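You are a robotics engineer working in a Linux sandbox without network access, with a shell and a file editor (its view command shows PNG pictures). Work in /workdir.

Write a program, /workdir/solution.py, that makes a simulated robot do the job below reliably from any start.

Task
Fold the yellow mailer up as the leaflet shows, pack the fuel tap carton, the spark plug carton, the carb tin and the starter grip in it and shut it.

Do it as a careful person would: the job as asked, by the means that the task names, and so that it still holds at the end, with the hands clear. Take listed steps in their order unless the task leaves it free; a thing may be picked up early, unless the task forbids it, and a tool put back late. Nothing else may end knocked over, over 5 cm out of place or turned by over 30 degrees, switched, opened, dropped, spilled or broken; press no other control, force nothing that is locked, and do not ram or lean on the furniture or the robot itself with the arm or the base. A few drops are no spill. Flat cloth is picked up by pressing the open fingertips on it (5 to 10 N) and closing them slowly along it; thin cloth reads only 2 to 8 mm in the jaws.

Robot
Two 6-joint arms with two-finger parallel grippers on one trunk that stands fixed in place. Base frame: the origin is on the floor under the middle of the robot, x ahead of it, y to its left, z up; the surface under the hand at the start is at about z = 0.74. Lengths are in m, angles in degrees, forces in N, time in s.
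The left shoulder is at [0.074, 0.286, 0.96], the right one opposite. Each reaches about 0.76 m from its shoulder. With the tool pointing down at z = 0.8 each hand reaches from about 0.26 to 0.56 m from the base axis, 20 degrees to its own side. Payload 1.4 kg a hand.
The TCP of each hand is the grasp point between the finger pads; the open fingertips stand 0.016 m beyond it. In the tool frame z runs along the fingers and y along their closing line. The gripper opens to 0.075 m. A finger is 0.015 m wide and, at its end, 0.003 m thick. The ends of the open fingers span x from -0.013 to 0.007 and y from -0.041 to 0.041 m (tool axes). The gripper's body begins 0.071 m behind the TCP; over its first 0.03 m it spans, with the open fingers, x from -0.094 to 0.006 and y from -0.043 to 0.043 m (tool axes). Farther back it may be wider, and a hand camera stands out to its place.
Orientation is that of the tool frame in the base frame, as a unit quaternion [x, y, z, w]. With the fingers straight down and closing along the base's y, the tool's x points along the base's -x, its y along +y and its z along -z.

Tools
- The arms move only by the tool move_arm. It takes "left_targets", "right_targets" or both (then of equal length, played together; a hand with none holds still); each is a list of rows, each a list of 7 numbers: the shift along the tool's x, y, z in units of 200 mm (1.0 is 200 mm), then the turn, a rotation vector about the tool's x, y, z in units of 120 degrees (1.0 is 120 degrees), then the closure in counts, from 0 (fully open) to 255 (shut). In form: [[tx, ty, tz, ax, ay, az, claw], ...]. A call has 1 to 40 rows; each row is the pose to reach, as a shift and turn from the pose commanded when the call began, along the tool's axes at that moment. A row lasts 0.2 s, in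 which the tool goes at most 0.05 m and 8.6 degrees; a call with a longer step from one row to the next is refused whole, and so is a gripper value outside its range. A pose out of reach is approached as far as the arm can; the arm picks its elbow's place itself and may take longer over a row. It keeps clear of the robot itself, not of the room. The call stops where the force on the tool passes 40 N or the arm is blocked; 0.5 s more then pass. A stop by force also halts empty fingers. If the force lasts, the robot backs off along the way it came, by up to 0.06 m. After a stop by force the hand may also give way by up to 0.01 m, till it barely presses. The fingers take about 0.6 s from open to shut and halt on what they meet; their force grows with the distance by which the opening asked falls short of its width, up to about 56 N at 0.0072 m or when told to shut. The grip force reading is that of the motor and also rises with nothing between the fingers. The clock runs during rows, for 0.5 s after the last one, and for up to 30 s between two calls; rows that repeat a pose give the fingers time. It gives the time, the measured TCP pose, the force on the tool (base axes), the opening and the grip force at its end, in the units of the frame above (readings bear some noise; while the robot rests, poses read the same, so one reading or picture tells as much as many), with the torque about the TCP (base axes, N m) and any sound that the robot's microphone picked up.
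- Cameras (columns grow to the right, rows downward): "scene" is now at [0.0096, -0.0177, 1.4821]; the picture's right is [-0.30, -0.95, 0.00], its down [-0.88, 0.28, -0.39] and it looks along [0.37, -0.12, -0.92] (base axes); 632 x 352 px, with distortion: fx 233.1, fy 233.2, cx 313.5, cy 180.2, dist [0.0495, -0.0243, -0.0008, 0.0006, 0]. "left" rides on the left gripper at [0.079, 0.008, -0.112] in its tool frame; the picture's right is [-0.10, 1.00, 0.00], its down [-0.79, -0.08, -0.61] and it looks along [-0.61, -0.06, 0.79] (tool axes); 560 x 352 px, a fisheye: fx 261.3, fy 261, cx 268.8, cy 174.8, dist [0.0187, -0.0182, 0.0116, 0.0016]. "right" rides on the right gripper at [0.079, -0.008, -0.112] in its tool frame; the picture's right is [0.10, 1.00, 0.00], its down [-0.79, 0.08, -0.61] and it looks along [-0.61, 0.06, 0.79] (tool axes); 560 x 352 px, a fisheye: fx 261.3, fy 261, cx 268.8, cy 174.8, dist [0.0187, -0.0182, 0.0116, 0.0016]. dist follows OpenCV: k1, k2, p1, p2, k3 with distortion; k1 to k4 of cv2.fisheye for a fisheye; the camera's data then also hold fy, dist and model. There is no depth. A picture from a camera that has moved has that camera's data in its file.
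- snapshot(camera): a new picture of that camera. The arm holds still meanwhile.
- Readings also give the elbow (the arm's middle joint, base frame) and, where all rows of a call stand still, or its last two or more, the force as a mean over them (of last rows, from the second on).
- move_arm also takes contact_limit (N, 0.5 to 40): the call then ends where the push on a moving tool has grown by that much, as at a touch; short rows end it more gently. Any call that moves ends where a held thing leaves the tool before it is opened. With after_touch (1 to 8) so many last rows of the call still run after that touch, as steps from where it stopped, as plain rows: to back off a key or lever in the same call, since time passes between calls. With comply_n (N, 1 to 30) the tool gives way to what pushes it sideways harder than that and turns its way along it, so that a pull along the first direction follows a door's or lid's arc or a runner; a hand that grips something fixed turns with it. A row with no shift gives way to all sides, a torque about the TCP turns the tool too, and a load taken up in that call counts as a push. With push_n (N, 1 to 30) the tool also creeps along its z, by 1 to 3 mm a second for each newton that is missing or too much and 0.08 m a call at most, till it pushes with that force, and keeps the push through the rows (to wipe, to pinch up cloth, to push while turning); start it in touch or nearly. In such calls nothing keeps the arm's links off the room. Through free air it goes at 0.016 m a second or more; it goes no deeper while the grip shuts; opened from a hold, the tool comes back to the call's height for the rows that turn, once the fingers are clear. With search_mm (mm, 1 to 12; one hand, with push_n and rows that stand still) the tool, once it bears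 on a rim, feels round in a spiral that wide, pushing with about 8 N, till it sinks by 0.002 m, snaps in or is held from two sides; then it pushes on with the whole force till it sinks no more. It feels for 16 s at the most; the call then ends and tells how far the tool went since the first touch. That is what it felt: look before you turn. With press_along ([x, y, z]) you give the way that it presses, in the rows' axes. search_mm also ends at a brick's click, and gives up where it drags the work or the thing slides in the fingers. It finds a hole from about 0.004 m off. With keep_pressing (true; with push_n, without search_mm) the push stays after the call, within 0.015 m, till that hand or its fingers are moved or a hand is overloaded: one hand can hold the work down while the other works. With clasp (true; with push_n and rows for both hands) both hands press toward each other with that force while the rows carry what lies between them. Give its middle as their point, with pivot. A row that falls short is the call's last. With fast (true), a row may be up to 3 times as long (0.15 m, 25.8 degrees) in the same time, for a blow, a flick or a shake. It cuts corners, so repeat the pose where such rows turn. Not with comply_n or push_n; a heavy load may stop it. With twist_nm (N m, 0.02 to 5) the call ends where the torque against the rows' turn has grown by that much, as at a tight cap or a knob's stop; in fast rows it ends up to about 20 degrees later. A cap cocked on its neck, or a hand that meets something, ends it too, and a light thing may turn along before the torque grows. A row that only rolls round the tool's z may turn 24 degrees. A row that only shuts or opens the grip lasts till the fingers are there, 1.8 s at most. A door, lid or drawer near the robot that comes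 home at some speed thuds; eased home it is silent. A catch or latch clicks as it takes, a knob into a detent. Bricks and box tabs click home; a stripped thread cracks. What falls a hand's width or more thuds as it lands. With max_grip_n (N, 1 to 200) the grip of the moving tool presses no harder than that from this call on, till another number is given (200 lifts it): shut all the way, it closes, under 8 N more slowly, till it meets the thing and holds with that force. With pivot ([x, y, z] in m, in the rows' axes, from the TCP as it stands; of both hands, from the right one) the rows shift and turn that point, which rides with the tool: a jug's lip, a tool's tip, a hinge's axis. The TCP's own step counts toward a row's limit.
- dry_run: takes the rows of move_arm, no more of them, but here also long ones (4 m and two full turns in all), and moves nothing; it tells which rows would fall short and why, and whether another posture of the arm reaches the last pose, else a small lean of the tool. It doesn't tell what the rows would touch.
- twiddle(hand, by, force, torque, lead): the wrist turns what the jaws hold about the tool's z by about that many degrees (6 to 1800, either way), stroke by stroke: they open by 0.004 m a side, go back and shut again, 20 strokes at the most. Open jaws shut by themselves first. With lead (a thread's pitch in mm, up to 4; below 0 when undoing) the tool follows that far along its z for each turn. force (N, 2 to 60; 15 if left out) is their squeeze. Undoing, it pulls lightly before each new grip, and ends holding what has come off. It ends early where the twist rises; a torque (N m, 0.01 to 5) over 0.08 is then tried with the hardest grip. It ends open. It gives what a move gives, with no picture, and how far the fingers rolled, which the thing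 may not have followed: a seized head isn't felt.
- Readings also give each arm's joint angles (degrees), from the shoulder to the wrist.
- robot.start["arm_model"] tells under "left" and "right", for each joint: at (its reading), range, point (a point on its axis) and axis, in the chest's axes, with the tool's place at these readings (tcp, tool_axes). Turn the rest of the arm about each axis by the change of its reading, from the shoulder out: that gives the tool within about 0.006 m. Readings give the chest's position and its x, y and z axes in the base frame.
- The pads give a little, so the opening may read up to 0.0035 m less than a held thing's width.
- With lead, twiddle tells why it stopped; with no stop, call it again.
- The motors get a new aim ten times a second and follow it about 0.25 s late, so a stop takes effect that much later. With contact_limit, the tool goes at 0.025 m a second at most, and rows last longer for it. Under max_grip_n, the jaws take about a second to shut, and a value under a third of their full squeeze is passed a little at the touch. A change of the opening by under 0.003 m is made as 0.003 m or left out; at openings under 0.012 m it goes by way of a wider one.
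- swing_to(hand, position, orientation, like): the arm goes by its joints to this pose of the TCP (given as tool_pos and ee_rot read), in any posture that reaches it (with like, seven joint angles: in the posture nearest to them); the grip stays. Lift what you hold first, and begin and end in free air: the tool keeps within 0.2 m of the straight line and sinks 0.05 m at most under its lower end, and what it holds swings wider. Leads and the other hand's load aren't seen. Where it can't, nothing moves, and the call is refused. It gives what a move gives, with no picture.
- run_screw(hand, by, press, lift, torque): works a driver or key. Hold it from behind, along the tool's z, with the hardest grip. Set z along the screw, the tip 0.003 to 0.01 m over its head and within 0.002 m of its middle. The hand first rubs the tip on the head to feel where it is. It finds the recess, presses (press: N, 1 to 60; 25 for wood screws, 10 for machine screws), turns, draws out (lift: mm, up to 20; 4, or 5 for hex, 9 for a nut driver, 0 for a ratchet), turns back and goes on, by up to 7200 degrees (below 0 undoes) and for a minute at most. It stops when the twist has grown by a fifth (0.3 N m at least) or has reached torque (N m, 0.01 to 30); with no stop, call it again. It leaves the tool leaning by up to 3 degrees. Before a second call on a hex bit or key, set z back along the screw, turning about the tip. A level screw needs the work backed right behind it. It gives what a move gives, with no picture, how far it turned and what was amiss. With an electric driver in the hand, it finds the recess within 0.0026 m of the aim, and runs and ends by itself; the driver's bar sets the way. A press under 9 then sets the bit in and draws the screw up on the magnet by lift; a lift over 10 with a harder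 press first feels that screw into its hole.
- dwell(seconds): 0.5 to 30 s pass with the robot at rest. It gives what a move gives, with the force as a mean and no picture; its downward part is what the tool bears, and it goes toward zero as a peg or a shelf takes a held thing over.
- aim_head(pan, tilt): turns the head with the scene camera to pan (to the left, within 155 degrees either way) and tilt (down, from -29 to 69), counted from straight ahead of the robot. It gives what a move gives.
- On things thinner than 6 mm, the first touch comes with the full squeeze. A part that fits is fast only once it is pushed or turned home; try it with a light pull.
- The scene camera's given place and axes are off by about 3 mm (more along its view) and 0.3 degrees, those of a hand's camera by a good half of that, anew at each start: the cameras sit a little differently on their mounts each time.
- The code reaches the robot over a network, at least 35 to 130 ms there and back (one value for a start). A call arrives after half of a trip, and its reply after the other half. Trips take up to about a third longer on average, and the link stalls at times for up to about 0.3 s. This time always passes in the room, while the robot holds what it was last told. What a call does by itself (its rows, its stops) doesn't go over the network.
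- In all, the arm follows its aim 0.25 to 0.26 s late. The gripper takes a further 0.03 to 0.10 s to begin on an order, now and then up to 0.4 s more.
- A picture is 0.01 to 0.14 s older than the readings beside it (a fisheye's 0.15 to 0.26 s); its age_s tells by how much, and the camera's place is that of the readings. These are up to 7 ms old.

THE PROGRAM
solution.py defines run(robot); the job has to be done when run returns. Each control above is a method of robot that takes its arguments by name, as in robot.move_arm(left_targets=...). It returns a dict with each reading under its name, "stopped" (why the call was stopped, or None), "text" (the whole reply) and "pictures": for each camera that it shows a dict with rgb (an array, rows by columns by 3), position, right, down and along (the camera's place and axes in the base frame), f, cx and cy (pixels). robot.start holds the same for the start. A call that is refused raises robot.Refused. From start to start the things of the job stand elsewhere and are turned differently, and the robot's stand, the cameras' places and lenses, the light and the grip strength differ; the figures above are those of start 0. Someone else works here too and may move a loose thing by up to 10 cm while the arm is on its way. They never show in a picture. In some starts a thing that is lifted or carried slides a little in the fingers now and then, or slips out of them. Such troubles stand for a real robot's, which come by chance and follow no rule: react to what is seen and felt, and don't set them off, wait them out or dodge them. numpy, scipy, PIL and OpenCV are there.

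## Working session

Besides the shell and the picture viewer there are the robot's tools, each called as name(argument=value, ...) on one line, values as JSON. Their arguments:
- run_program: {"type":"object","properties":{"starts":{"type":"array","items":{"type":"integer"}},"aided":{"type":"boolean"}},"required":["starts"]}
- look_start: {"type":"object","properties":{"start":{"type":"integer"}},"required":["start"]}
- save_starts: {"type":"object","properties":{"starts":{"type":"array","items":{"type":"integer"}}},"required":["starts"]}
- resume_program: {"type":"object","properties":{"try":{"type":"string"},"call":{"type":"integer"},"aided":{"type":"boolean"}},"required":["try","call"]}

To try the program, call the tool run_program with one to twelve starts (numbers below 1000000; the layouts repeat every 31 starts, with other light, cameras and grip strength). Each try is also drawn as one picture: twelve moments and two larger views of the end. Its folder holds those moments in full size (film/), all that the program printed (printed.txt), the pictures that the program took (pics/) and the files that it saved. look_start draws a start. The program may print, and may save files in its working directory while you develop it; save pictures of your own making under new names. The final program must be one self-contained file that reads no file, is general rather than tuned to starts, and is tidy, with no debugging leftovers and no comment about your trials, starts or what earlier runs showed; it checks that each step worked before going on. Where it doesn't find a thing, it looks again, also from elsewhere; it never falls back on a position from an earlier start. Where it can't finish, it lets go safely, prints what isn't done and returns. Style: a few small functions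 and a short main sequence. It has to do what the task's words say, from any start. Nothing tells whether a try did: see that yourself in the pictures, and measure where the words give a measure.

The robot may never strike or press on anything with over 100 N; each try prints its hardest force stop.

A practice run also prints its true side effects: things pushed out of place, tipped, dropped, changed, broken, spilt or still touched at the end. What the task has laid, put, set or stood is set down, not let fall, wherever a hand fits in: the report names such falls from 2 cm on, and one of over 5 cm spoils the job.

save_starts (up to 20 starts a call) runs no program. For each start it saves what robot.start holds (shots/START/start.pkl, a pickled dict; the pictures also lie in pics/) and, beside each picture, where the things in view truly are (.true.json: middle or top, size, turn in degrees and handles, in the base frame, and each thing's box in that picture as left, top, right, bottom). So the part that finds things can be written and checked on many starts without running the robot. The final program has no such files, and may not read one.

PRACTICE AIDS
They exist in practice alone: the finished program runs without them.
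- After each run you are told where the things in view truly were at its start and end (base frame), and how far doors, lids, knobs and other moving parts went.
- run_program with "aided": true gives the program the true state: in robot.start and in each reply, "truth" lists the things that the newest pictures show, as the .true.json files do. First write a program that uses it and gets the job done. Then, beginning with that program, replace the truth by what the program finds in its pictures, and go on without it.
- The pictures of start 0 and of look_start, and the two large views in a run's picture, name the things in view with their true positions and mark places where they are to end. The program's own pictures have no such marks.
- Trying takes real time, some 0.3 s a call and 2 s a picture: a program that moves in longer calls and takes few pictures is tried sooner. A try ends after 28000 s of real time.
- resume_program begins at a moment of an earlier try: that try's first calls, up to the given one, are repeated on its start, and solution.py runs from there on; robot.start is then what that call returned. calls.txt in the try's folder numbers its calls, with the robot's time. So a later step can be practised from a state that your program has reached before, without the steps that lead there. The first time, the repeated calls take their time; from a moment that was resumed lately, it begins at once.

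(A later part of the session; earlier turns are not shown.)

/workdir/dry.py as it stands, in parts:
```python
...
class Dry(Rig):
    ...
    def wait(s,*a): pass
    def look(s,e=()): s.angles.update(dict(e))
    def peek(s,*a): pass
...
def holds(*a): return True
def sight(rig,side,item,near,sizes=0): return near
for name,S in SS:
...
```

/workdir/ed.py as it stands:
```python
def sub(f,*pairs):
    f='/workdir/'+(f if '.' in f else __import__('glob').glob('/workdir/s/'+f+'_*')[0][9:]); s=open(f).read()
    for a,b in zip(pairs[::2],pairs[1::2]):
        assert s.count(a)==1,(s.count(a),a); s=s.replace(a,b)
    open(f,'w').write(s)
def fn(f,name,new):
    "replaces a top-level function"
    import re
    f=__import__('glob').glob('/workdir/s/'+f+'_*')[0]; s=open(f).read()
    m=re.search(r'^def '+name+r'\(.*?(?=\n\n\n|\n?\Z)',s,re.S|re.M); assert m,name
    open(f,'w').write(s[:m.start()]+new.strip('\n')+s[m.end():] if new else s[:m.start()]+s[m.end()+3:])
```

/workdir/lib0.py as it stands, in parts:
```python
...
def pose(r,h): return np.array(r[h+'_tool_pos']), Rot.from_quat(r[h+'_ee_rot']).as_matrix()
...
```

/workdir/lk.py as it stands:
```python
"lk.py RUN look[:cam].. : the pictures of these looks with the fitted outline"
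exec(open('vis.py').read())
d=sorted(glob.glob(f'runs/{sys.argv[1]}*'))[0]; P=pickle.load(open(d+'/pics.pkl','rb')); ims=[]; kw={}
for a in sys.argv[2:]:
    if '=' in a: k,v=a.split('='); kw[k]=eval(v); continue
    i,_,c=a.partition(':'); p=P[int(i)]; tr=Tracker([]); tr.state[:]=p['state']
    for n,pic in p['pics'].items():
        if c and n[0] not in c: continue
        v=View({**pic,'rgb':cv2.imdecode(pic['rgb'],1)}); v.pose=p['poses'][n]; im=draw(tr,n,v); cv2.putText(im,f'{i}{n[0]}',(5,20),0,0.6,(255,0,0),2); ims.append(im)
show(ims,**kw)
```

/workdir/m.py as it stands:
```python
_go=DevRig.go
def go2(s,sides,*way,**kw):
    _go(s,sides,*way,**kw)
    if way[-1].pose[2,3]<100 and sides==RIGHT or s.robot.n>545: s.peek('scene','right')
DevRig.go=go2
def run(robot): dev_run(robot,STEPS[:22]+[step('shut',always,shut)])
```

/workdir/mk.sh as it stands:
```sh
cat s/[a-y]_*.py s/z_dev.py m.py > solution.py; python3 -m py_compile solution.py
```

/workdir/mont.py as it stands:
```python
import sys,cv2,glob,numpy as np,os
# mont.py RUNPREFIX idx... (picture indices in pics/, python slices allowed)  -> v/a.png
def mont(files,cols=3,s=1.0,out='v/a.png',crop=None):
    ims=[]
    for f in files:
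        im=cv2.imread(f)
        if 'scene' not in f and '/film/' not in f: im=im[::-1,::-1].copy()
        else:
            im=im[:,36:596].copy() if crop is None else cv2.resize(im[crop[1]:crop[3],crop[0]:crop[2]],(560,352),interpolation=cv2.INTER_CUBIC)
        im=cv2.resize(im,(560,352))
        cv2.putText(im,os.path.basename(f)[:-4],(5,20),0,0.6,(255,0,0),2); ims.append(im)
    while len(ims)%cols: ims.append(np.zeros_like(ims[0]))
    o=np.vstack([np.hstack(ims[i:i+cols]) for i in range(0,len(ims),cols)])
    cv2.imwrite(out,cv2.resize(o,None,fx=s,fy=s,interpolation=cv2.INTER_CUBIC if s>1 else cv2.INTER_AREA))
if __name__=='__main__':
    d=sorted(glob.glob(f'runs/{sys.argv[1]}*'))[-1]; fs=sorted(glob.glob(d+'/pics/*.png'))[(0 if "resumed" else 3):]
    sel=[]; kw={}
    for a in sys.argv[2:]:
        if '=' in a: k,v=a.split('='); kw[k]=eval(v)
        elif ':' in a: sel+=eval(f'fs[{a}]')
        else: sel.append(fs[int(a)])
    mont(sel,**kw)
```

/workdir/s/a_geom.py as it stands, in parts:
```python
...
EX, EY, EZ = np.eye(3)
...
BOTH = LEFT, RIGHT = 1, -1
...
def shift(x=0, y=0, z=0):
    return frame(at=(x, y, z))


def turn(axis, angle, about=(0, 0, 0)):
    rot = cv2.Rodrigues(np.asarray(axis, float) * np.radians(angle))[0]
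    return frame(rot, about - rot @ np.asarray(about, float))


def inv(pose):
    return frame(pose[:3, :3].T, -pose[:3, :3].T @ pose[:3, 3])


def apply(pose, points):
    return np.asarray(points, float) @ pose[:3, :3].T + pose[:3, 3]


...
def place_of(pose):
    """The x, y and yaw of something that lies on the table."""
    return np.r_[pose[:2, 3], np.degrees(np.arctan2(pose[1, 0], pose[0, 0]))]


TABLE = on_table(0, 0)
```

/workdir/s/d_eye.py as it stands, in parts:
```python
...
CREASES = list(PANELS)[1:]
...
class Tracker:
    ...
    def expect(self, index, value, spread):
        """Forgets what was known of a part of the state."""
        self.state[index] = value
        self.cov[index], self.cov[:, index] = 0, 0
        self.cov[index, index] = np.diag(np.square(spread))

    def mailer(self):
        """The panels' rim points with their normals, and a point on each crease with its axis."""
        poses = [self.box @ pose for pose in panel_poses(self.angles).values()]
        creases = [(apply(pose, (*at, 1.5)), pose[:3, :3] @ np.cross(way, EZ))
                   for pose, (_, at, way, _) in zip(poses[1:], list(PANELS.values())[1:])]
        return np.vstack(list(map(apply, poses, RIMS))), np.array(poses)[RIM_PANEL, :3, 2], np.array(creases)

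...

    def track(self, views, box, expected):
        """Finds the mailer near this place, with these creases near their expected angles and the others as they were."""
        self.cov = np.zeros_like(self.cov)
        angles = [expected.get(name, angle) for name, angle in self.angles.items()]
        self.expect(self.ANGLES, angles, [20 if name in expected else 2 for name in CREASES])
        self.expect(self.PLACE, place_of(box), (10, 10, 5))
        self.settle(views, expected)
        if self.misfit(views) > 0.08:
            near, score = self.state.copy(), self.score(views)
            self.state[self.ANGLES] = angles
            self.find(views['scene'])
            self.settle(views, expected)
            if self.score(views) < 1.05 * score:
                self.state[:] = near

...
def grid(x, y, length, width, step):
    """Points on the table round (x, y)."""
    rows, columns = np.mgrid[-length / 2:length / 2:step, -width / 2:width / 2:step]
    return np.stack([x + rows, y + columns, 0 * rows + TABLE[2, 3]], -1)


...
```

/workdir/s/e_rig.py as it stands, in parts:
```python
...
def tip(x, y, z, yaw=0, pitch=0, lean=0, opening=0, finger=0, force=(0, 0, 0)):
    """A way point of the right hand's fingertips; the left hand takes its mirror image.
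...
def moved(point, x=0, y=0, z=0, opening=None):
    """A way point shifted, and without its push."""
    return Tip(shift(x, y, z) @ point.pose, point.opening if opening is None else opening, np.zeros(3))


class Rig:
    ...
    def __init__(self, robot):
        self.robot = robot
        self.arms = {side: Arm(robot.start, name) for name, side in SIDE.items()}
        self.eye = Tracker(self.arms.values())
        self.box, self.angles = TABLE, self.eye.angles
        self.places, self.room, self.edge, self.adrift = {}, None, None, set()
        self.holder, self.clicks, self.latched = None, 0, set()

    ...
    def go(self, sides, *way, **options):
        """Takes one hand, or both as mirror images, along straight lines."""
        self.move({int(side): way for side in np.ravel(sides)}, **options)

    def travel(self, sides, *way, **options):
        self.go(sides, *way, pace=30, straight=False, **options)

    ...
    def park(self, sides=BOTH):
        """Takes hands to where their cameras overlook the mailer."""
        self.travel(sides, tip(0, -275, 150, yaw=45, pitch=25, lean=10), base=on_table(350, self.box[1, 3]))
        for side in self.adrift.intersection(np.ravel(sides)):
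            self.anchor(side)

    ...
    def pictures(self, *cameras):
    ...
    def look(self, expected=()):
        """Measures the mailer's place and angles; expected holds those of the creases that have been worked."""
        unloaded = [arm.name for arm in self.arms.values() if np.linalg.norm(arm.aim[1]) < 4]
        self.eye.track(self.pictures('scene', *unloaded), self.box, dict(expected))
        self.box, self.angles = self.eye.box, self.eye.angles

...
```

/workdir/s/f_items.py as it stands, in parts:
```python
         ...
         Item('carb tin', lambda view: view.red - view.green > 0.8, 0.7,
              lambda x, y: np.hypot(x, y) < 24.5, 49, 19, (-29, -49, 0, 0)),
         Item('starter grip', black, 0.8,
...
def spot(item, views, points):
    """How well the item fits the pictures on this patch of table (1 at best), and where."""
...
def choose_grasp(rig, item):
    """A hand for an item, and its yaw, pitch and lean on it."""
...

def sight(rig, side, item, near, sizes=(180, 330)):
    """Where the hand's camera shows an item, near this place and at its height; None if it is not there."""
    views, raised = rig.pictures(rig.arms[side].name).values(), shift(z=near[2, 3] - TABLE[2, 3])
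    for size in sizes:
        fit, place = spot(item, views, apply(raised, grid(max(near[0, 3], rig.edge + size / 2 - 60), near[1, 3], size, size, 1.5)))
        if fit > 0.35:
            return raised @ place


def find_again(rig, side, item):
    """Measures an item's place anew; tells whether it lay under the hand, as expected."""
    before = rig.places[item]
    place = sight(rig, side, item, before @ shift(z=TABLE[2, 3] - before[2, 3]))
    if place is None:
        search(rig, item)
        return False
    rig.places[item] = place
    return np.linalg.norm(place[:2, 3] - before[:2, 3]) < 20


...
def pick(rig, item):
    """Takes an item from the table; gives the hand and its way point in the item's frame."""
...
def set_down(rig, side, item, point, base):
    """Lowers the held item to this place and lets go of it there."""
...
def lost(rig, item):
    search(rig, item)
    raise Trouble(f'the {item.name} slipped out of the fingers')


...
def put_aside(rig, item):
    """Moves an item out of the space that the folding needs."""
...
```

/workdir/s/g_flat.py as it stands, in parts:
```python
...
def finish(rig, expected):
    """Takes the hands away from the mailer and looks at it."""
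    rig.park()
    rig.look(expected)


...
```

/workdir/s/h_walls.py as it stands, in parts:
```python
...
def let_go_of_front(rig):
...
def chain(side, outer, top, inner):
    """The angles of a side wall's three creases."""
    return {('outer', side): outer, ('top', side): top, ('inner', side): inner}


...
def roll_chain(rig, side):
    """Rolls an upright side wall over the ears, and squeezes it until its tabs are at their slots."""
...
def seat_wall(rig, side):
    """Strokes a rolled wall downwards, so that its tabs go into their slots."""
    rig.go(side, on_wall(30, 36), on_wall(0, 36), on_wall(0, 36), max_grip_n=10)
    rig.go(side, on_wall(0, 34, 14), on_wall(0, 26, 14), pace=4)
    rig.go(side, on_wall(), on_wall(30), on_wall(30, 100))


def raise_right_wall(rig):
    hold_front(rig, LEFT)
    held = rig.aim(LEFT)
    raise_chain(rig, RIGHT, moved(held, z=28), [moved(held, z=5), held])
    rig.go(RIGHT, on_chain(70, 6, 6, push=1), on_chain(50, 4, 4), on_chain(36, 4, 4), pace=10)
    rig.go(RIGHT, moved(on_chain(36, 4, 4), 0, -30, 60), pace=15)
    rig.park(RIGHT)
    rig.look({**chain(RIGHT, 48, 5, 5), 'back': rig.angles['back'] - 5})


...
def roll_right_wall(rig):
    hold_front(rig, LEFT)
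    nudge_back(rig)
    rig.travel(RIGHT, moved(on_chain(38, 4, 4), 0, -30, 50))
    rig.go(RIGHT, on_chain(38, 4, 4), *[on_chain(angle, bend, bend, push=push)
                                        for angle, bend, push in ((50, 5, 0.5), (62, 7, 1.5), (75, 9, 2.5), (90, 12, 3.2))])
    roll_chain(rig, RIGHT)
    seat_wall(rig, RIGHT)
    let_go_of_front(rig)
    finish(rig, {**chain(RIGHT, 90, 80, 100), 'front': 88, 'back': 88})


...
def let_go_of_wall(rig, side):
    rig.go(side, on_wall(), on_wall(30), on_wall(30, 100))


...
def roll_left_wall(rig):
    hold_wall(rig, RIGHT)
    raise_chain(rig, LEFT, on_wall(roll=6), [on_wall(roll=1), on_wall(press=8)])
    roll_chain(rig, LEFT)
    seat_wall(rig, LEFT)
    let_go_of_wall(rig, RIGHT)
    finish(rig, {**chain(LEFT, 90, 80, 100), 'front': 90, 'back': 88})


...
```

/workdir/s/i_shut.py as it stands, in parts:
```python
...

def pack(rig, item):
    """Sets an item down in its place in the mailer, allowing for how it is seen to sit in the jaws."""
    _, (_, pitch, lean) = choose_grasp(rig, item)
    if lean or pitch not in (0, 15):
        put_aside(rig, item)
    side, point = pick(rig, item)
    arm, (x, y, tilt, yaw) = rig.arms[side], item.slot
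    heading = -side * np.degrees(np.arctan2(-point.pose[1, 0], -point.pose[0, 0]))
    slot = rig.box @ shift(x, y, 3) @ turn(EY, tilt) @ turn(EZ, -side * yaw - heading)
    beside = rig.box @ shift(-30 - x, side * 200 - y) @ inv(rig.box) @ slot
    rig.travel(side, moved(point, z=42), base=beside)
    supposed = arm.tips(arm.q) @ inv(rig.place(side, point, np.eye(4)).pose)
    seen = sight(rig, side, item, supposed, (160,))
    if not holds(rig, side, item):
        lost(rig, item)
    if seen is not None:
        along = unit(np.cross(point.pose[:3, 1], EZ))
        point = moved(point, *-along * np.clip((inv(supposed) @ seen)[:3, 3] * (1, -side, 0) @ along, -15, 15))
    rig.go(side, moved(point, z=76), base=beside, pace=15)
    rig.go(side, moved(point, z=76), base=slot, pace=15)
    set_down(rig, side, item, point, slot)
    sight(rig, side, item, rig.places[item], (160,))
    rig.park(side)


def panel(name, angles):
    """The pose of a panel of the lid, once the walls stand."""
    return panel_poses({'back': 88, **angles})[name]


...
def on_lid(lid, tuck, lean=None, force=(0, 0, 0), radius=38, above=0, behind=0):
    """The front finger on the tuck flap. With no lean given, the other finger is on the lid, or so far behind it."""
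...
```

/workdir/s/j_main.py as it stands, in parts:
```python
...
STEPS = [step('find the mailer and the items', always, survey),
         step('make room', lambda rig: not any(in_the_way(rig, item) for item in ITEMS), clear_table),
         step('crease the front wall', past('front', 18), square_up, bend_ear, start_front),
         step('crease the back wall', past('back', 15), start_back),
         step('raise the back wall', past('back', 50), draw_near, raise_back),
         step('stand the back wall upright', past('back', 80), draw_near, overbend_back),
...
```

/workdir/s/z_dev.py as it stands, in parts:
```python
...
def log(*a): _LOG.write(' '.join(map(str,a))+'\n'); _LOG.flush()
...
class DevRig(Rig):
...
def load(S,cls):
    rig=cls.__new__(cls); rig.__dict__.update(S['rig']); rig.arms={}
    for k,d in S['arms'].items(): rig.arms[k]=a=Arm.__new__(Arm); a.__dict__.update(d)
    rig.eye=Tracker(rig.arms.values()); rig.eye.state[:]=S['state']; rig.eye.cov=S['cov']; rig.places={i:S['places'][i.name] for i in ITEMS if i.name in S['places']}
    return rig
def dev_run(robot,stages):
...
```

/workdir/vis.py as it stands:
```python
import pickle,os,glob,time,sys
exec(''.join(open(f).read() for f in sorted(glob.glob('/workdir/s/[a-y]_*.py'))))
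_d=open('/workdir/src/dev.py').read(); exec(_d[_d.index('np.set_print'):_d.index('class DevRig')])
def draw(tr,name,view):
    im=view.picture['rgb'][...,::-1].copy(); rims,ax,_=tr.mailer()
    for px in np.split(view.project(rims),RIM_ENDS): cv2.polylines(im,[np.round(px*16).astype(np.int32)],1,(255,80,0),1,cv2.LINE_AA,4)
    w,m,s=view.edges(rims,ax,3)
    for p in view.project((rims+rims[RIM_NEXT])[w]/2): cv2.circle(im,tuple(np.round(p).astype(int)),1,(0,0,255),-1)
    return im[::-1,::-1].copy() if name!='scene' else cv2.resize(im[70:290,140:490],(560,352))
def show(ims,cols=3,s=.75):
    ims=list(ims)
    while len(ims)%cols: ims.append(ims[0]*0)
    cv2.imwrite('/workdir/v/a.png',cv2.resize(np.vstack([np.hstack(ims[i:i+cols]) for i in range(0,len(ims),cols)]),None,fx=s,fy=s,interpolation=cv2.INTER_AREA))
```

resume_program(try="067_start20", call=515, aided=true)

```text
start 20: the program crashed; ended at 1115 s after 0 calls; force stops 0; side effects: none; picture: runs/068_start20/film.png
truly, at the start (base frame, m): yellow mailer middle [0.411, -0.061, 0.741], turned -89.0 degrees; fuel tap carton middle [0.423, -0.414, 0.751], turned -45.0 degrees; yellow mailer inside top [0.415, -0.061, 0.743], turned -89.0 degrees; spark plug carton middle [0.306, 0.289, 0.751], turned 96.0 degrees; carb tin middle [0.548, -0.286, 0.749], turned -132.0 degrees; starter grip middle [0.581, 0.199, 0.749], turned 118.0 degrees; yellow mailer left front ear middle [0.312, 0.072, 0.741], turned to -0.0 degrees (shut 90.0, open 0.0); yellow mailer front wall middle [0.313, -0.063, 0.741], turned to 0.0 degrees (shut 90.0, open 0.0); yellow mailer left outer wall middle [0.409, 0.079, 0.741], turned to 0.0 degrees (shut 90.0, open 0.0); yellow mailer left wall top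 middle [0.408, 0.114, 0.741], turned to 0.0 degrees (shut 90.0, open 0.0); yellow mailer left inner wall middle [0.408, 0.148, 0.741], turned to 0.0 degrees (shut 90.0, open 0.0); yellow mailer right front ear middle [0.316, -0.198, 0.741], turned to -0.0 degrees (shut 90.0, open 0.0); yellow mailer right outer wall middle [0.413, -0.201, 0.741], turned to 0.0 degrees (shut 90.0, open 0.0); yellow mailer right wall top middle [0.414, -0.236, 0.741], turned to 0.0 degrees (shut 90.0, open 0.0); yellow mailer left back ear middle [0.506, 0.075, 0.741], turned to 0.0 degrees (shut 90.0, open 0.0); yellow mailer right inner wall middle [0.414, -0.27, 0.741], turned to 0.0 degrees (shut 90.0, open 0.0)
truly, at the end (base frame, m): yellow mailer middle [0.421, -0.002, 0.741], turned -91.0 degrees; fuel tap carton middle [0.438, -0.028, 0.754], turned 89.0 degrees; yellow mailer inside top [0.425, -0.002, 0.743], turned -91.0 degrees; spark plug carton middle [0.394, 0.018, 0.754], turned 87.0 degrees; carb tin middle [0.385, -0.051, 0.752], turned -133.0 degrees; starter grip middle [0.444, 0.045, 0.752], turned 91.0 degrees; yellow mailer left wall top middle [0.422, 0.103, 0.805], turned to 81.6 degrees (shut 90.0, open 0.0); yellow mailer right wall top middle [0.419, -0.107, 0.805], turned to 82.4 degrees (shut 90.0, open 0.0); yellow mailer left lid wing middle [0.473, 0.094, 0.873], turned to 90.0 degrees (shut 90.0, open 0.0); yellow mailer left outer wall middle [0.423, 0.106, 0.773], turned to 89.6 degrees (shut 90.0, open 0.0); yellow mailer right lid wing middle [0.47, -0.1, 0.873], turned to 89.4 degrees (shut 90.0, open 0.0); yellow mailer left inner wall middle [0.422, 0.099, 0.774], turned to 97.6 degrees (shut 90.0, open 0.0); yellow mailer right outer wall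 middle [0.419, -0.111, 0.773], turned to 89.6 degrees (shut 90.0, open 0.0); yellow mailer right inner wall middle [0.419, -0.103, 0.774], turned to 96.9 degrees (shut 90.0, open 0.0); yellow mailer front wall middle [0.354, -0.001, 0.773], turned to 89.8 degrees (shut 90.0, open 0.0); yellow mailer tuck flap middle [0.482, -0.003, 0.952], turned to 55.1 degrees (shut 90.0, open 0.0)
truly, parts that move: yellow mailer left front ear turns from 90 (shut) to 0 (open) degrees: -0 at the start, -0 to -0 on the way, -0 at the end; yellow mailer front wall turns from 90 (shut) to 0 (open) degrees: 0 at the start, 0 to 89.8 on the way, 89.8 at the end; yellow mailer left outer wall turns from 90 (shut) to 0 (open) degrees: 0 at the start, 0 to 90.4 on the way, 89.6 at the end; yellow mailer left wall top turns from 90 (shut) to 0 (open) degrees: 0 at the start, 0 to 81.7 on the way, 81.6 at the end; yellow mailer left inner wall turns from 90 (shut) to 0 (open) degrees: 0 at the start, 0 to 99.3 on the way, 97.6 at the end; yellow mailer right front ear turns from 90 (shut) to 0 (open) degrees: -0 at the start, -0 to -0 on the way, -0 at the end; yellow mailer right outer wall turns from 90 (shut) to 0 (open) degrees: 0 at the start, 0 to 90.4 on the way, 89.6 at the end; yellow mailer right wall top turns from 90 (shut) to 0 (open) degrees: 0 at the start, 0 to 82.7 on the way, 82.4 at the end
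Traceback (most recent call last):
  File "solution.py", line 1617, in run
    def run(robot): dev_run(robot,STEPS[:22]+[step('shut',always,shut)])
                    ~~~~~~~^^^^^^^^^^^^^^^^^^^^^^^^^^^^^^^^^^^^^^^^^^^^^
  File "solution.py", line 1590, in dev_run
    S=[s for f in sorted(glob.glob('/workdir/runs/*/st.pkl')) for s in pickle.load(open(f,'rb')) if abs(s['t']-robot.start['time'])<0.002][-1]
      ~~~~~~~~~~~~~~~~~~~~~~~~~~~~~~~~~~~~~~~~~~~~~~~~~~~~~~~~~~~~~~~~~~~~~~~~~~~~~~~~~~~~~~~~~~~~~~~~~~~~~~~~~~~~~~~~~~~~~~~~~~~~~~~~~~~~^^^^
IndexError: list index out of range
```

```bash
cd /workdir; cut -c1-160 runs/068*/log.txt | tail -28; python3 mont.py 068 3 5 7 11 13 15 s=0.85
```

```text
Traceback (most recent call last):
  File "/workdir/mont.py", line 21, in <module>
    else: sel.append(fs[int(a)])
                     ~~^^^^^^^^
IndexError: list index out of range
```

View /workdir/v/a.png

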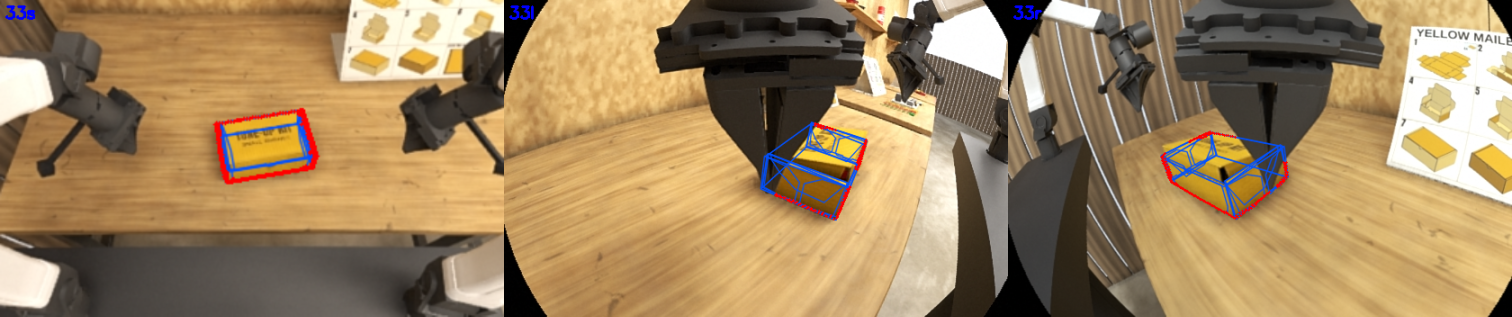

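```bash
cd /workdir; python3 - <<'E'
from ed import *
sub('z',"""S=[s for f in sorted(glob.glob('/workdir/runs/*/st.pkl')) for s in pickle.load(open(f,'rb')) if abs(s['t']-robot.start['time'])<0.002][-1]""",
"""S=min([s for f in sorted(glob.glob('/workdir/runs/%s*/st.pkl'%FROM))[::-1] for s in pickle.load(open(f,'rb'))],key=lambda s:abs(s['t']-robot.start['time'])); log('resume dt',S['t']-robot.start['time'])""","PICS=[]\n","PICS=[]; FROM=''\n")
E
echo "FROM='067'" >> m.py; sh mk.sh
```

```text
(no output)
```

resume_program(try="067_start20", call=515, aided=true)

```text
start 20: the program ran to its end; ended at 1215 s after 56 calls; force stops 0; side effects: none; picture: runs/069_start20/film.png
truly, at the start (base frame, m): yellow mailer middle [0.411, -0.061, 0.741], turned -89.0 degrees; fuel tap carton middle [0.423, -0.414, 0.751], turned -45.0 degrees; yellow mailer inside top [0.415, -0.061, 0.743], turned -89.0 degrees; spark plug carton middle [0.306, 0.289, 0.751], turned 96.0 degrees; carb tin middle [0.548, -0.286, 0.749], turned -132.0 degrees; starter grip middle [0.581, 0.199, 0.749], turned 118.0 degrees; yellow mailer left front ear middle [0.312, 0.072, 0.741], turned to -0.0 degrees (shut 90.0, open 0.0); yellow mailer front wall middle [0.313, -0.063, 0.741], turned to 0.0 degrees (shut 90.0, open 0.0); yellow mailer left outer wall middle [0.409, 0.079, 0.741], turned to 0.0 degrees (shut 90.0, open 0.0); yellow mailer left wall top middle [0.408, 0.114, 0.741], turned to 0.0 degrees (shut 90.0, open 0.0); yellow mailer left inner wall middle [0.408, 0.148, 0.741], turned to 0.0 degrees (shut 90.0, open 0.0); yellow mailer right front ear middle [0.316, -0.198, 0.741], turned to -0.0 degrees (shut 90.0, open 0.0); yellow mailer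 right outer wall middle [0.413, -0.201, 0.741], turned to 0.0 degrees (shut 90.0, open 0.0); yellow mailer right wall top middle [0.414, -0.236, 0.741], turned to 0.0 degrees (shut 90.0, open 0.0); yellow mailer left back ear middle [0.506, 0.075, 0.741], turned to 0.0 degrees (shut 90.0, open 0.0); yellow mailer right inner wall middle [0.414, -0.27, 0.741], turned to 0.0 degrees (shut 90.0, open 0.0)
truly, at the end (base frame, m): yellow mailer right wall top middle [0.405, -0.107, 0.805], turned to 82.5 degrees (shut 90.0, open 0.0); yellow mailer left wall top middle [0.395, 0.103, 0.805], turned to 82.2 degrees (shut 90.0, open 0.0); yellow mailer right lid wing middle [0.401, -0.1, 0.795], turned to 89.4 degrees (shut 90.0, open 0.0); yellow mailer right outer wall middle [0.405, -0.111, 0.773], turned to 89.6 degrees (shut 90.0, open 0.0); yellow mailer left lid wing middle [0.392, 0.094, 0.795], turned to 89.9 degrees (shut 90.0, open 0.0); yellow mailer left outer wall middle [0.395, 0.106, 0.773], turned to 89.6 degrees (shut 90.0, open 0.0); yellow mailer lid middle [0.403, -0.002, 0.818], turned to 77.7 degrees (shut 90.0, open 0.0); yellow mailer tuck flap middle [0.338, -0.005, 0.804], turned to 98.0 degrees (shut 90.0, open 0.0); yellow mailer front wall middle [0.333, -0.005, 0.773], turned to 88.5 degrees (shut 90.0, open 0.0); mailer leaflet middle [0.762, -0.47, 0.873], turned -88.0 degrees
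truly, parts that move: yellow mailer left front ear turns from 90 (shut) to 0 (open) degrees: -0 at the start, -0 to 89.6 on the way, 89.6 at the end; yellow mailer front wall turns from 90 (shut) to 0 (open) degrees: 0 at the start, 0 to 89.8 on the way, 88.5 at the end; yellow mailer left outer wall turns from 90 (shut) to 0 (open) degrees: 0 at the start, 0 to 89.6 on the way, 89.6 at the end; yellow mailer left wall top turns from 90 (shut) to 0 (open) degrees: 0 at the start, 0 to 82.2 on the way, 82.2 at the end; yellow mailer left inner wall turns from 90 (shut) to 0 (open) degrees: 0 at the start, 0 to 97.6 on the way, 97.4 at the end; yellow mailer right front ear turns from 90 (shut) to 0 (open) degrees: -0 at the start, -0 to -0 on the way, -0 at the end; yellow mailer right outer wall turns from 90 (shut) to 0 (open) degrees: 0 at the start, 0 to 89.6 on the way, 89.6 at the end; yellow mailer right wall top turns from 90 (shut) to 0 (open) degrees: 0 at the start, 0 to 82.5 on the way, 82.5 at the end
```

```bash
cd /workdir; cut -c1-160 runs/069*/log.txt | tail -28; python3 mont.py 069 3 5 7 11 13 15 s=0.85
```

```text
  . 517 R [78 38 235] e [2 3 2] w 68
  . 518 R [-26 38 140] e [1 2 6] w 66
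  . 520 L [74 -40 1] e [2 -1 -5] w 0
  . 521 R [-22 38 136] e [-3 2 0] w 69
  . 522 R [-21 38 130] e [1 -1 2] w 66
  . 523 R [-20 38 122] e [2 -1 2] w 55
  . 524 R [-20 38 118] e [1 0 4] w 41
  . 525 R [-20 38 114] e [-2 0 2] w 37
  . 526 R [-28 38 98] e [-5 1 -1] w 38
 peek c529 box[-1 -1 -1] tilt0 back=91 lid=63 tuck=123 LFe=90
  . 530 R [-32 38 83] e [-7 1 -5] w 38
 peek c533 box[-1 -1 -1] tilt0 tuck=120 back=91 lid=74 LFe=90
  . 534 R [-50 38 74] e [5 2 5] w 69
 peek c537 box[-4 -1 -1] tilt7 tuck=106 lid=70 back=91 front=87 LFe=90
  . 538 R [-55 38 68] e [8 2 5] w 70
 peek c541 box[-14 0 1] tilt0 tuck=105 lid=71 back=91 front=87 LFe=90
  . 542 R [-57 38 62] e [10 2 7] w 69
 peek c545 box[-14 0 1] tilt0 tuck=98 lid=79 front=86 LFe=90
  . 546 R [-57 38 60] e [8 1 7] w 69
 peek c549 box[-14 0 1] tilt0 tuck=98 lid=80 front=86
  . 551 R [-57 38 132] e [-2 -2 -4] w 70
 peek c554 box[-22 -1 3] tilt0 lid=78 tuck=98
  . 555 L [84 -170 70] e [-1 2 1] w 0
 peek c558 box[-22 -1 3] tilt0 lid=78 tuck=98
 peek c562 box[-22 -1 3] tilt0 tuck=98 lid=78
 peek c566 box[-22 -1 3] tilt0 lid=78 tuck=98
 look0 c570 [411 -2 2] err[11 -2 -1] mis0.10 back=100/90 lid=67/78 tuck=75/98 Lt=71/82 Li=123 Lw=110/90 RFe=84 Rt=70/82 Ri=123/97 Rw=113/89
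== 22 shut c571 t1215
```

View /workdir/v/a.png

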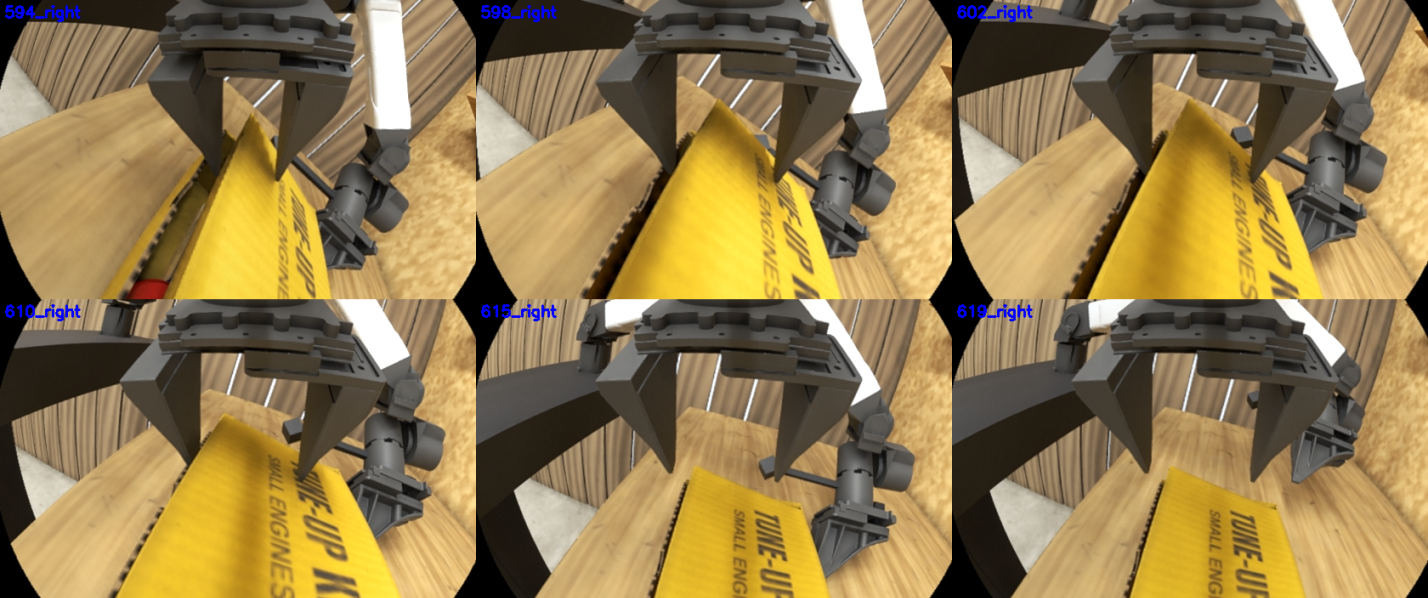

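```bash
cd /workdir
python3 - <<'E'
from ed import *
sub('f',"(-29, -49, 0, 0)","(-26, -49, 0, 0)")
sub('f','''def sight(rig, side, item, near, sizes=(180, 330)):
    """Where the hand's camera shows an item, near this place and at its height; None if it is not there."""
    views, raised = rig.pictures(rig.arms[side].name).values(), shift(z=near[2, 3] - TABLE[2, 3])
    for size in sizes:
        fit, place = spot(item, views, apply(raised, grid(max(near[0, 3], rig.edge + size / 2 - 60), near[1, 3], size, size, 1.5)))
        if fit > 0.35:
            return raised @ place
''','''def sight(rig, side, item):
    """Where the hand's camera shows an item, near where it was; None if it is not there."""
    x, y, _ = place_of(rig.places[item])
    views = rig.pictures(rig.arms[side].name).values()
    for size in (180, 330):
        fit, place = spot(item, views, grid(max(x, rig.edge + size / 2 - 50), y, size, size, 1.5))
        if fit > 0.35:
            return place
''',"before = rig.places[item]\n    place = sight(rig, side, item, before @ shift(z=TABLE[2, 3] - before[2, 3]))","before, place = rig.places[item], sight(rig, side, item)")
fn('i','pack','''
def pack(rig, item):
    """Sets an item down in its place in the mailer."""
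    _, (_, pitch, lean) = choose_grasp(rig, item)
    if lean or pitch not in (0, 15):
        put_aside(rig, item)
    side, point = pick(rig, item)
    x, y, tilt, yaw = item.slot
    heading = -side * np.degrees(np.arctan2(-point.pose[1, 0], -point.pose[0, 0]))
    slot = rig.box @ shift(x, y, 3) @ turn(EY, tilt) @ turn(EZ, -side * yaw - heading)
    beside = rig.box @ shift(-30 - x, side * 200 - y) @ inv(rig.box) @ slot
    rig.travel(side, moved(point, z=42), base=beside)
    if not holds(rig, side, item):
        lost(rig, item)
    rig.go(side, moved(point, z=76), base=beside, pace=15)
    rig.go(side, moved(point, z=76), base=slot, pace=15)
    set_down(rig, side, item, point, slot)
    rig.park(side)
''')
fn('i','shut','''
def on_top(lid, lean=-6, opening=70, press=0, above=0):
    """The rear finger on the lid."""
    return tip(*apply(panel('lid', {'lid': lid}), (221.5, 38, 0)) + above * EZ, 90, 28, lean, opening, -1, -press * EZ)


def steer_tuck(rig):
    """Lowers the lid by its tuck flap and, with the other hand behind the mailer, steers the flap behind the front wall."""
    def backstop(x, y, z, press=0):
        return tip(x, y, z, yaw=6, lean=55, force=-press * EZ)

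    lid, tuck = rig.angles['lid'], rig.angles['tuck']
    rig.travel(RIGHT, moved(on_lid(lid, tuck, -28, radius=30), -30, -60, 50), on_lid(lid, tuck, -28, radius=30, above=22))
    rig.go(RIGHT, on_lid(lid, tuck, -28, radius=30, above=4))
    rig.go(RIGHT, *[on_lid(*angles, lean, -2 * EZ, radius, 2) for angles, lean, radius in (
        ((10, 58), -22, 30), ((25, 62), -12, 33), ((38, 64), -2, 36)) if angles[0] > lid], on_lid(46, 64, force=-1.5 * EZ), pace=5)
    rig.travel(LEFT, backstop(80, -150, 70))
    rig.go(LEFT, backstop(84, -100, 15), backstop(78, -40, 10), backstop(74, -40, 1), backstop(74, -40, 1, 10), pace=6)
    rig.go(RIGHT, *[on_lid(lid, tuck, force=(push, 0, -press), behind=behind) for lid, tuck, push, press, behind in (
        (48, 80, 1.5, 1, 12), (50, 95, 3, 1, 14), (52, 110, 3.5, 1, 8), (52, 120, 2.5, 1, 0), (54, 126, 1, 2, 0),
        (63, 124, 0.3, 2.5, 0), (70, 122, 0.3, 2.5, 0))], pace=4)
    rig.go(RIGHT, on_top(74, -22, 50, 4), on_top(78, -12, 66, 5), on_top(84, press=6), pace=4)
    rig.go(LEFT, backstop(74, -40, 1), backstop(84, -60, 12), backstop(84, -170, 70))


def shut(rig):
    """Gets the tuck flap in, presses the lid home and looks at the mailer from its sides."""
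    lid = rig.angles['lid']
    if lid < 62:
        steer_tuck(rig)
    else:
        rig.travel(RIGHT, on_top(lid, above=60))
        rig.go(RIGHT, on_top(lid), pace=5)
    rig.go(RIGHT, on_top(90, press=8), on_top(91, press=14), pace=4)
    rig.wait(30)
    rig.go(RIGHT, on_top(90), on_top(90, above=70))
    rig.park()
    rig.travel(BOTH, tip(30, -230, 120, yaw=80, pitch=8))
    rig.known.update({'tuck': 94, ('wing', LEFT): 92, ('wing', RIGHT): 92})
    rig.look({'lid': 85})
''')
sub('d','''    def track(self, views, box, expected):
        """Finds the mailer near this place, with these creases near their expected angles and the others as they were."""
        self.cov = np.zeros_like(self.cov)
        angles = [expected.get(name, angle) for name, angle in self.angles.items()]
        self.expect(self.ANGLES, angles, [20 if name in expected else 2 for name in CREASES])
''','''    def track(self, views, box, expected, known):
        """Finds the mailer near this place, with creases near their expected angles, at their known ones, or as they were."""
        self.cov = np.zeros_like(self.cov)
        angles = list({**self.angles, **known, **expected}.values())
        self.expect(self.ANGLES, angles, [20 if name in expected else 0.1 if name in known else 2 for name in CREASES])
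''')
sub('e',"self.box, dict(expected))","self.box, dict(expected), self.known)","self.holder, self.clicks, self.latched = None, 0, set()","self.holder, self.clicks, self.known = None, 0, {}")
sub('h','''    roll_chain(rig, RIGHT)
    seat_wall(rig, RIGHT)
    let_go_of_front(rig)
    finish(rig, {**chain(RIGHT, 90, 80, 100), 'front': 88, 'back': 88})
''','''    roll_in(rig, RIGHT)
    let_go_of_front(rig)
    inspect_wall(rig, RIGHT)
''','''    roll_chain(rig, LEFT)
    seat_wall(rig, LEFT)
    let_go_of_wall(rig, RIGHT)
    finish(rig, {**chain(LEFT, 90, 80, 100), 'front': 90, 'back': 88})
''','''    roll_in(rig, LEFT)
    let_go_of_wall(rig, RIGHT)
    inspect_wall(rig, LEFT)
''','''def raise_right_wall(rig):''','''def roll_in(rig, side):
    """Rolls an upright side wall in, and seats it until both of its tabs have clicked."""
    before = rig.clicks
    roll_chain(rig, side)
    for _ in range(3):
        seat_wall(rig, side)
        if rig.clicks >= before + 2:
            return


def inspect_wall(rig, side):
    """A wall that stays upright once it is let go has latched, and fixes the creases that it encloses."""
    finish(rig, {**chain(side, 90, 82, 97), 'front': 89, 'back': 90})
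    if rig.angles['outer', side] > 80:
        rig.known.update({**chain(side, 90, 82, 97), ('front ear', side): 90, ('back ear', side): 90, 'front': 89, 'back': 90})
        rig.look()


def raise_right_wall(rig):''')
sub('z',"rig.__dict__.update(S['rig']); rig.arms={}","rig.__dict__.update(S['rig']); rig.arms={}\n    if 'known' not in S['rig']: rig.known={**chain(1,90,82,97),**chain(-1,90,82,97),'front':89,'back':90,**{(e,k):90 for e in ('front ear','back ear') for k in BOTH}} if S['stage']>13 else {}")
E
sed -i 's/def sight(rig,side,item,near,sizes=0): return near/def sight(rig,side,item): return rig.places[item]/' dry.py
cat > m.py <<'E'
FROM='067'
_go=DevRig.go
def go2(s,sides,*way,**kw):
    _go(s,sides,*way,**kw)
    if way[-1].pose[2,3]<100 and sides==RIGHT: s.peek('scene','right')
DevRig.go=go2
def run(robot): dev_run(robot,STEPS)
E
sh mk.sh; python3 dry.py 067_start20 22 22 23 v
```

```text
#### 067_start20 [421 0 -1]
== 22 shut the lid
  R[78 38 235] 3  R:tuck=2f@2
  R[-26 38 140] 31  R:tuck=-1f@30
  L[74 -40 1] 33  L:back=0f@26 L:base=1f@26 L:lid=4b@26 L:Lw=5b@26 L:Lt=9b@26 L:Li=10b@26
  R[-31 38 88] 23  R:tuck=-1f@0
  L[84 -170 70] 25  L:back=0f@0 L:base=1f@0 L:lid=4b@0 L:Lw=5b@0 L:Lt=9b@0 L:Li=10b@0
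  L[-74 -274 150] R[-68 -276 150] 12  R:tuck=0f@2
```

resume_program(try="067_start20", call=515, aided=true)

```text
start 20: the program ran to its end; ended at 1200 s after 27 calls; force stops 0; side effects: none; picture: runs/070_start20/film.png
truly, at the start (base frame, m): yellow mailer middle [0.411, -0.061, 0.741], turned -89.0 degrees; fuel tap carton middle [0.423, -0.414, 0.751], turned -45.0 degrees; yellow mailer inside top [0.415, -0.061, 0.743], turned -89.0 degrees; spark plug carton middle [0.306, 0.289, 0.751], turned 96.0 degrees; carb tin middle [0.548, -0.286, 0.749], turned -132.0 degrees; starter grip middle [0.581, 0.199, 0.749], turned 118.0 degrees; yellow mailer left front ear middle [0.312, 0.072, 0.741], turned to -0.0 degrees (shut 90.0, open 0.0); yellow mailer front wall middle [0.313, -0.063, 0.741], turned to 0.0 degrees (shut 90.0, open 0.0); yellow mailer left outer wall middle [0.409, 0.079, 0.741], turned to 0.0 degrees (shut 90.0, open 0.0); yellow mailer left wall top middle [0.408, 0.114, 0.741], turned to 0.0 degrees (shut 90.0, open 0.0); yellow mailer left inner wall middle [0.408, 0.148, 0.741], turned to 0.0 degrees (shut 90.0, open 0.0); yellow mailer right front ear middle [0.316, -0.198, 0.741], turned to -0.0 degrees (shut 90.0, open 0.0); yellow mailer right outer wall middle [0.413, -0.201, 0.741], turned to 0.0 degrees (shut 90.0, open 0.0); yellow mailer right wall top middle [0.414, -0.236, 0.741], turned to 0.0 degrees (shut 90.0, open 0.0); yellow mailer left back ear middle [0.506, 0.075, 0.741], turned to 0.0 degrees (shut 90.0, open 0.0); yellow mailer right inner wall middle [0.414, -0.27, 0.741], turned to 0.0 degrees (shut 90.0, open 0.0)
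truly, at the end (base frame, m): yellow mailer right wall top middle [0.419, -0.109, 0.805], turned to 82.4 degrees (shut 90.0, open 0.0); yellow mailer left wall top middle [0.422, 0.102, 0.805], turned to 82.0 degrees (shut 90.0, open 0.0); yellow mailer right outer wall middle [0.419, -0.112, 0.773], turned to 89.6 degrees (shut 90.0, open 0.0); yellow mailer left outer wall middle [0.422, 0.105, 0.773], turned to 89.6 degrees (shut 90.0, open 0.0); yellow mailer right inner wall middle [0.419, -0.105, 0.774], turned to 96.9 degrees (shut 90.0, open 0.0); yellow mailer left inner wall middle [0.422, 0.098, 0.774], turned to 97.3 degrees (shut 90.0, open 0.0); yellow mailer lid middle [0.421, -0.003, 0.802], turned to 91.0 degrees (shut 90.0, open 0.0); yellow mailer front wall middle [0.353, -0.002, 0.773], turned to 89.3 degrees (shut 90.0, open 0.0); mailer leaflet middle [0.762, -0.47, 0.873], turned -88.0 degrees
truly, parts that move: yellow mailer left front ear turns from 90 (shut) to 0 (open) degrees: -0 at the start, -0 to -0 on the way, -0 at the end; yellow mailer front wall turns from 90 (shut) to 0 (open) degrees: 0 at the start, 0 to 89.8 on the way, 89.3 at the end; yellow mailer left outer wall turns from 90 (shut) to 0 (open) degrees: 0 at the start, 0 to 89.6 on the way, 89.6 at the end; yellow mailer left wall top turns from 90 (shut) to 0 (open) degrees: 0 at the start, 0 to 82 on the way, 82 at the end; yellow mailer left inner wall turns from 90 (shut) to 0 (open) degrees: 0 at the start, 0 to 97.6 on the way, 97.3 at the end; yellow mailer right front ear turns from 90 (shut) to 0 (open) degrees: -0 at the start, -0 to -0 on the way, -0 at the end; yellow mailer right outer wall turns from 90 (shut) to 0 (open) degrees: 0 at the start, 0 to 89.6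 on the way, 89.6 at the end; yellow mailer right wall top turns from 90 (shut) to 0 (open) degrees: 0 at the start, 0 to 82.4 on the way, 82.4 at the end
```

```bash
cd /workdir; cut -c1-200 runs/070*/log.txt | tail -28; python3 lk.py 070 0 s=0.9
```

```text
resume dt -0.40000000000009095
  . 517 R [78 38 235] e [2 3 2] w 68
  . 518 R [-26 38 140] e [2 2 5] w 66
  . 520 L [74 -40 1] e [2 -1 -5] w 0
  . 521 R [-31 38 88] e [-5 1 -1] w 38
 peek c524 box[-1 -2 -1] tilt0 back=91 lid=69 tuck=121
  . 525 R [-57 38 75] e [-3 -5 -9] w 70
 peek c528 box[-2 -2 -1] tilt0 tuck=92 back=91 lid=88
  . 529 L [84 -170 70] e [0 3 0] w 0
  . 530 R [-58 38 64] e [-6 -7 -6] w 70
 peek c533 box[-2 -2 -1] tilt0 tuck=89 lid=91 back=91
  . 535 R [-58 38 136] e [-3 0 -6] w 70
 look0 c541 [419 -3 -1] err[0 -1 0] mis0.07 lid=89/91 tuck=94/89 LFe=90 LBe=90 RFe=90 RBe=90
== 22 shut the lid c542 t1200
```

View /workdir/v/a.png

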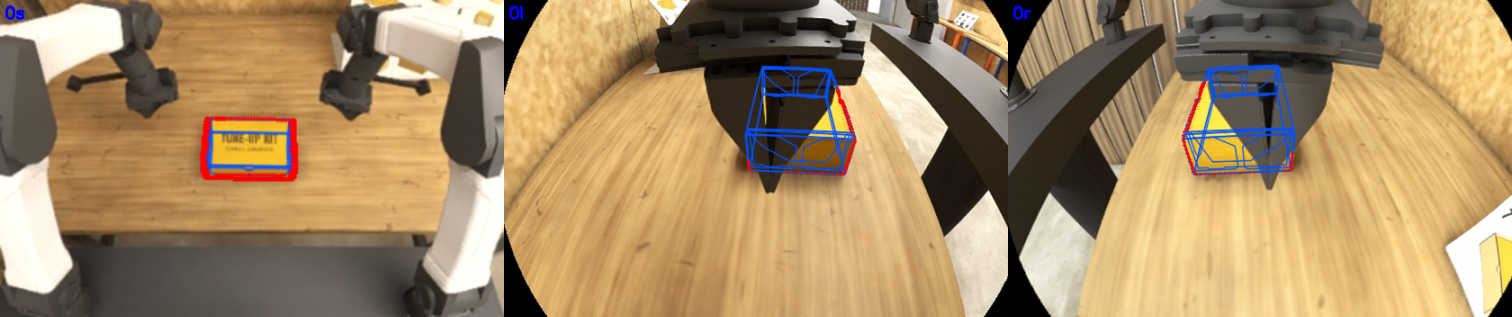

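```bash
cd /workdir; python3 - <<'E'
from ed import *
sub('i',"tip(30, -230, 120, yaw=80, pitch=8)","tip(15, -155, 185, yaw=88, pitch=40)")
E
cat > m.py <<'E'
def run(robot): dev_run(robot,STEPS)
E
sh mk.sh; python3 dry.py 067_start20 22 22 23; nproc
```

```text
#### 067_start20 [421 0 -1]
2
```

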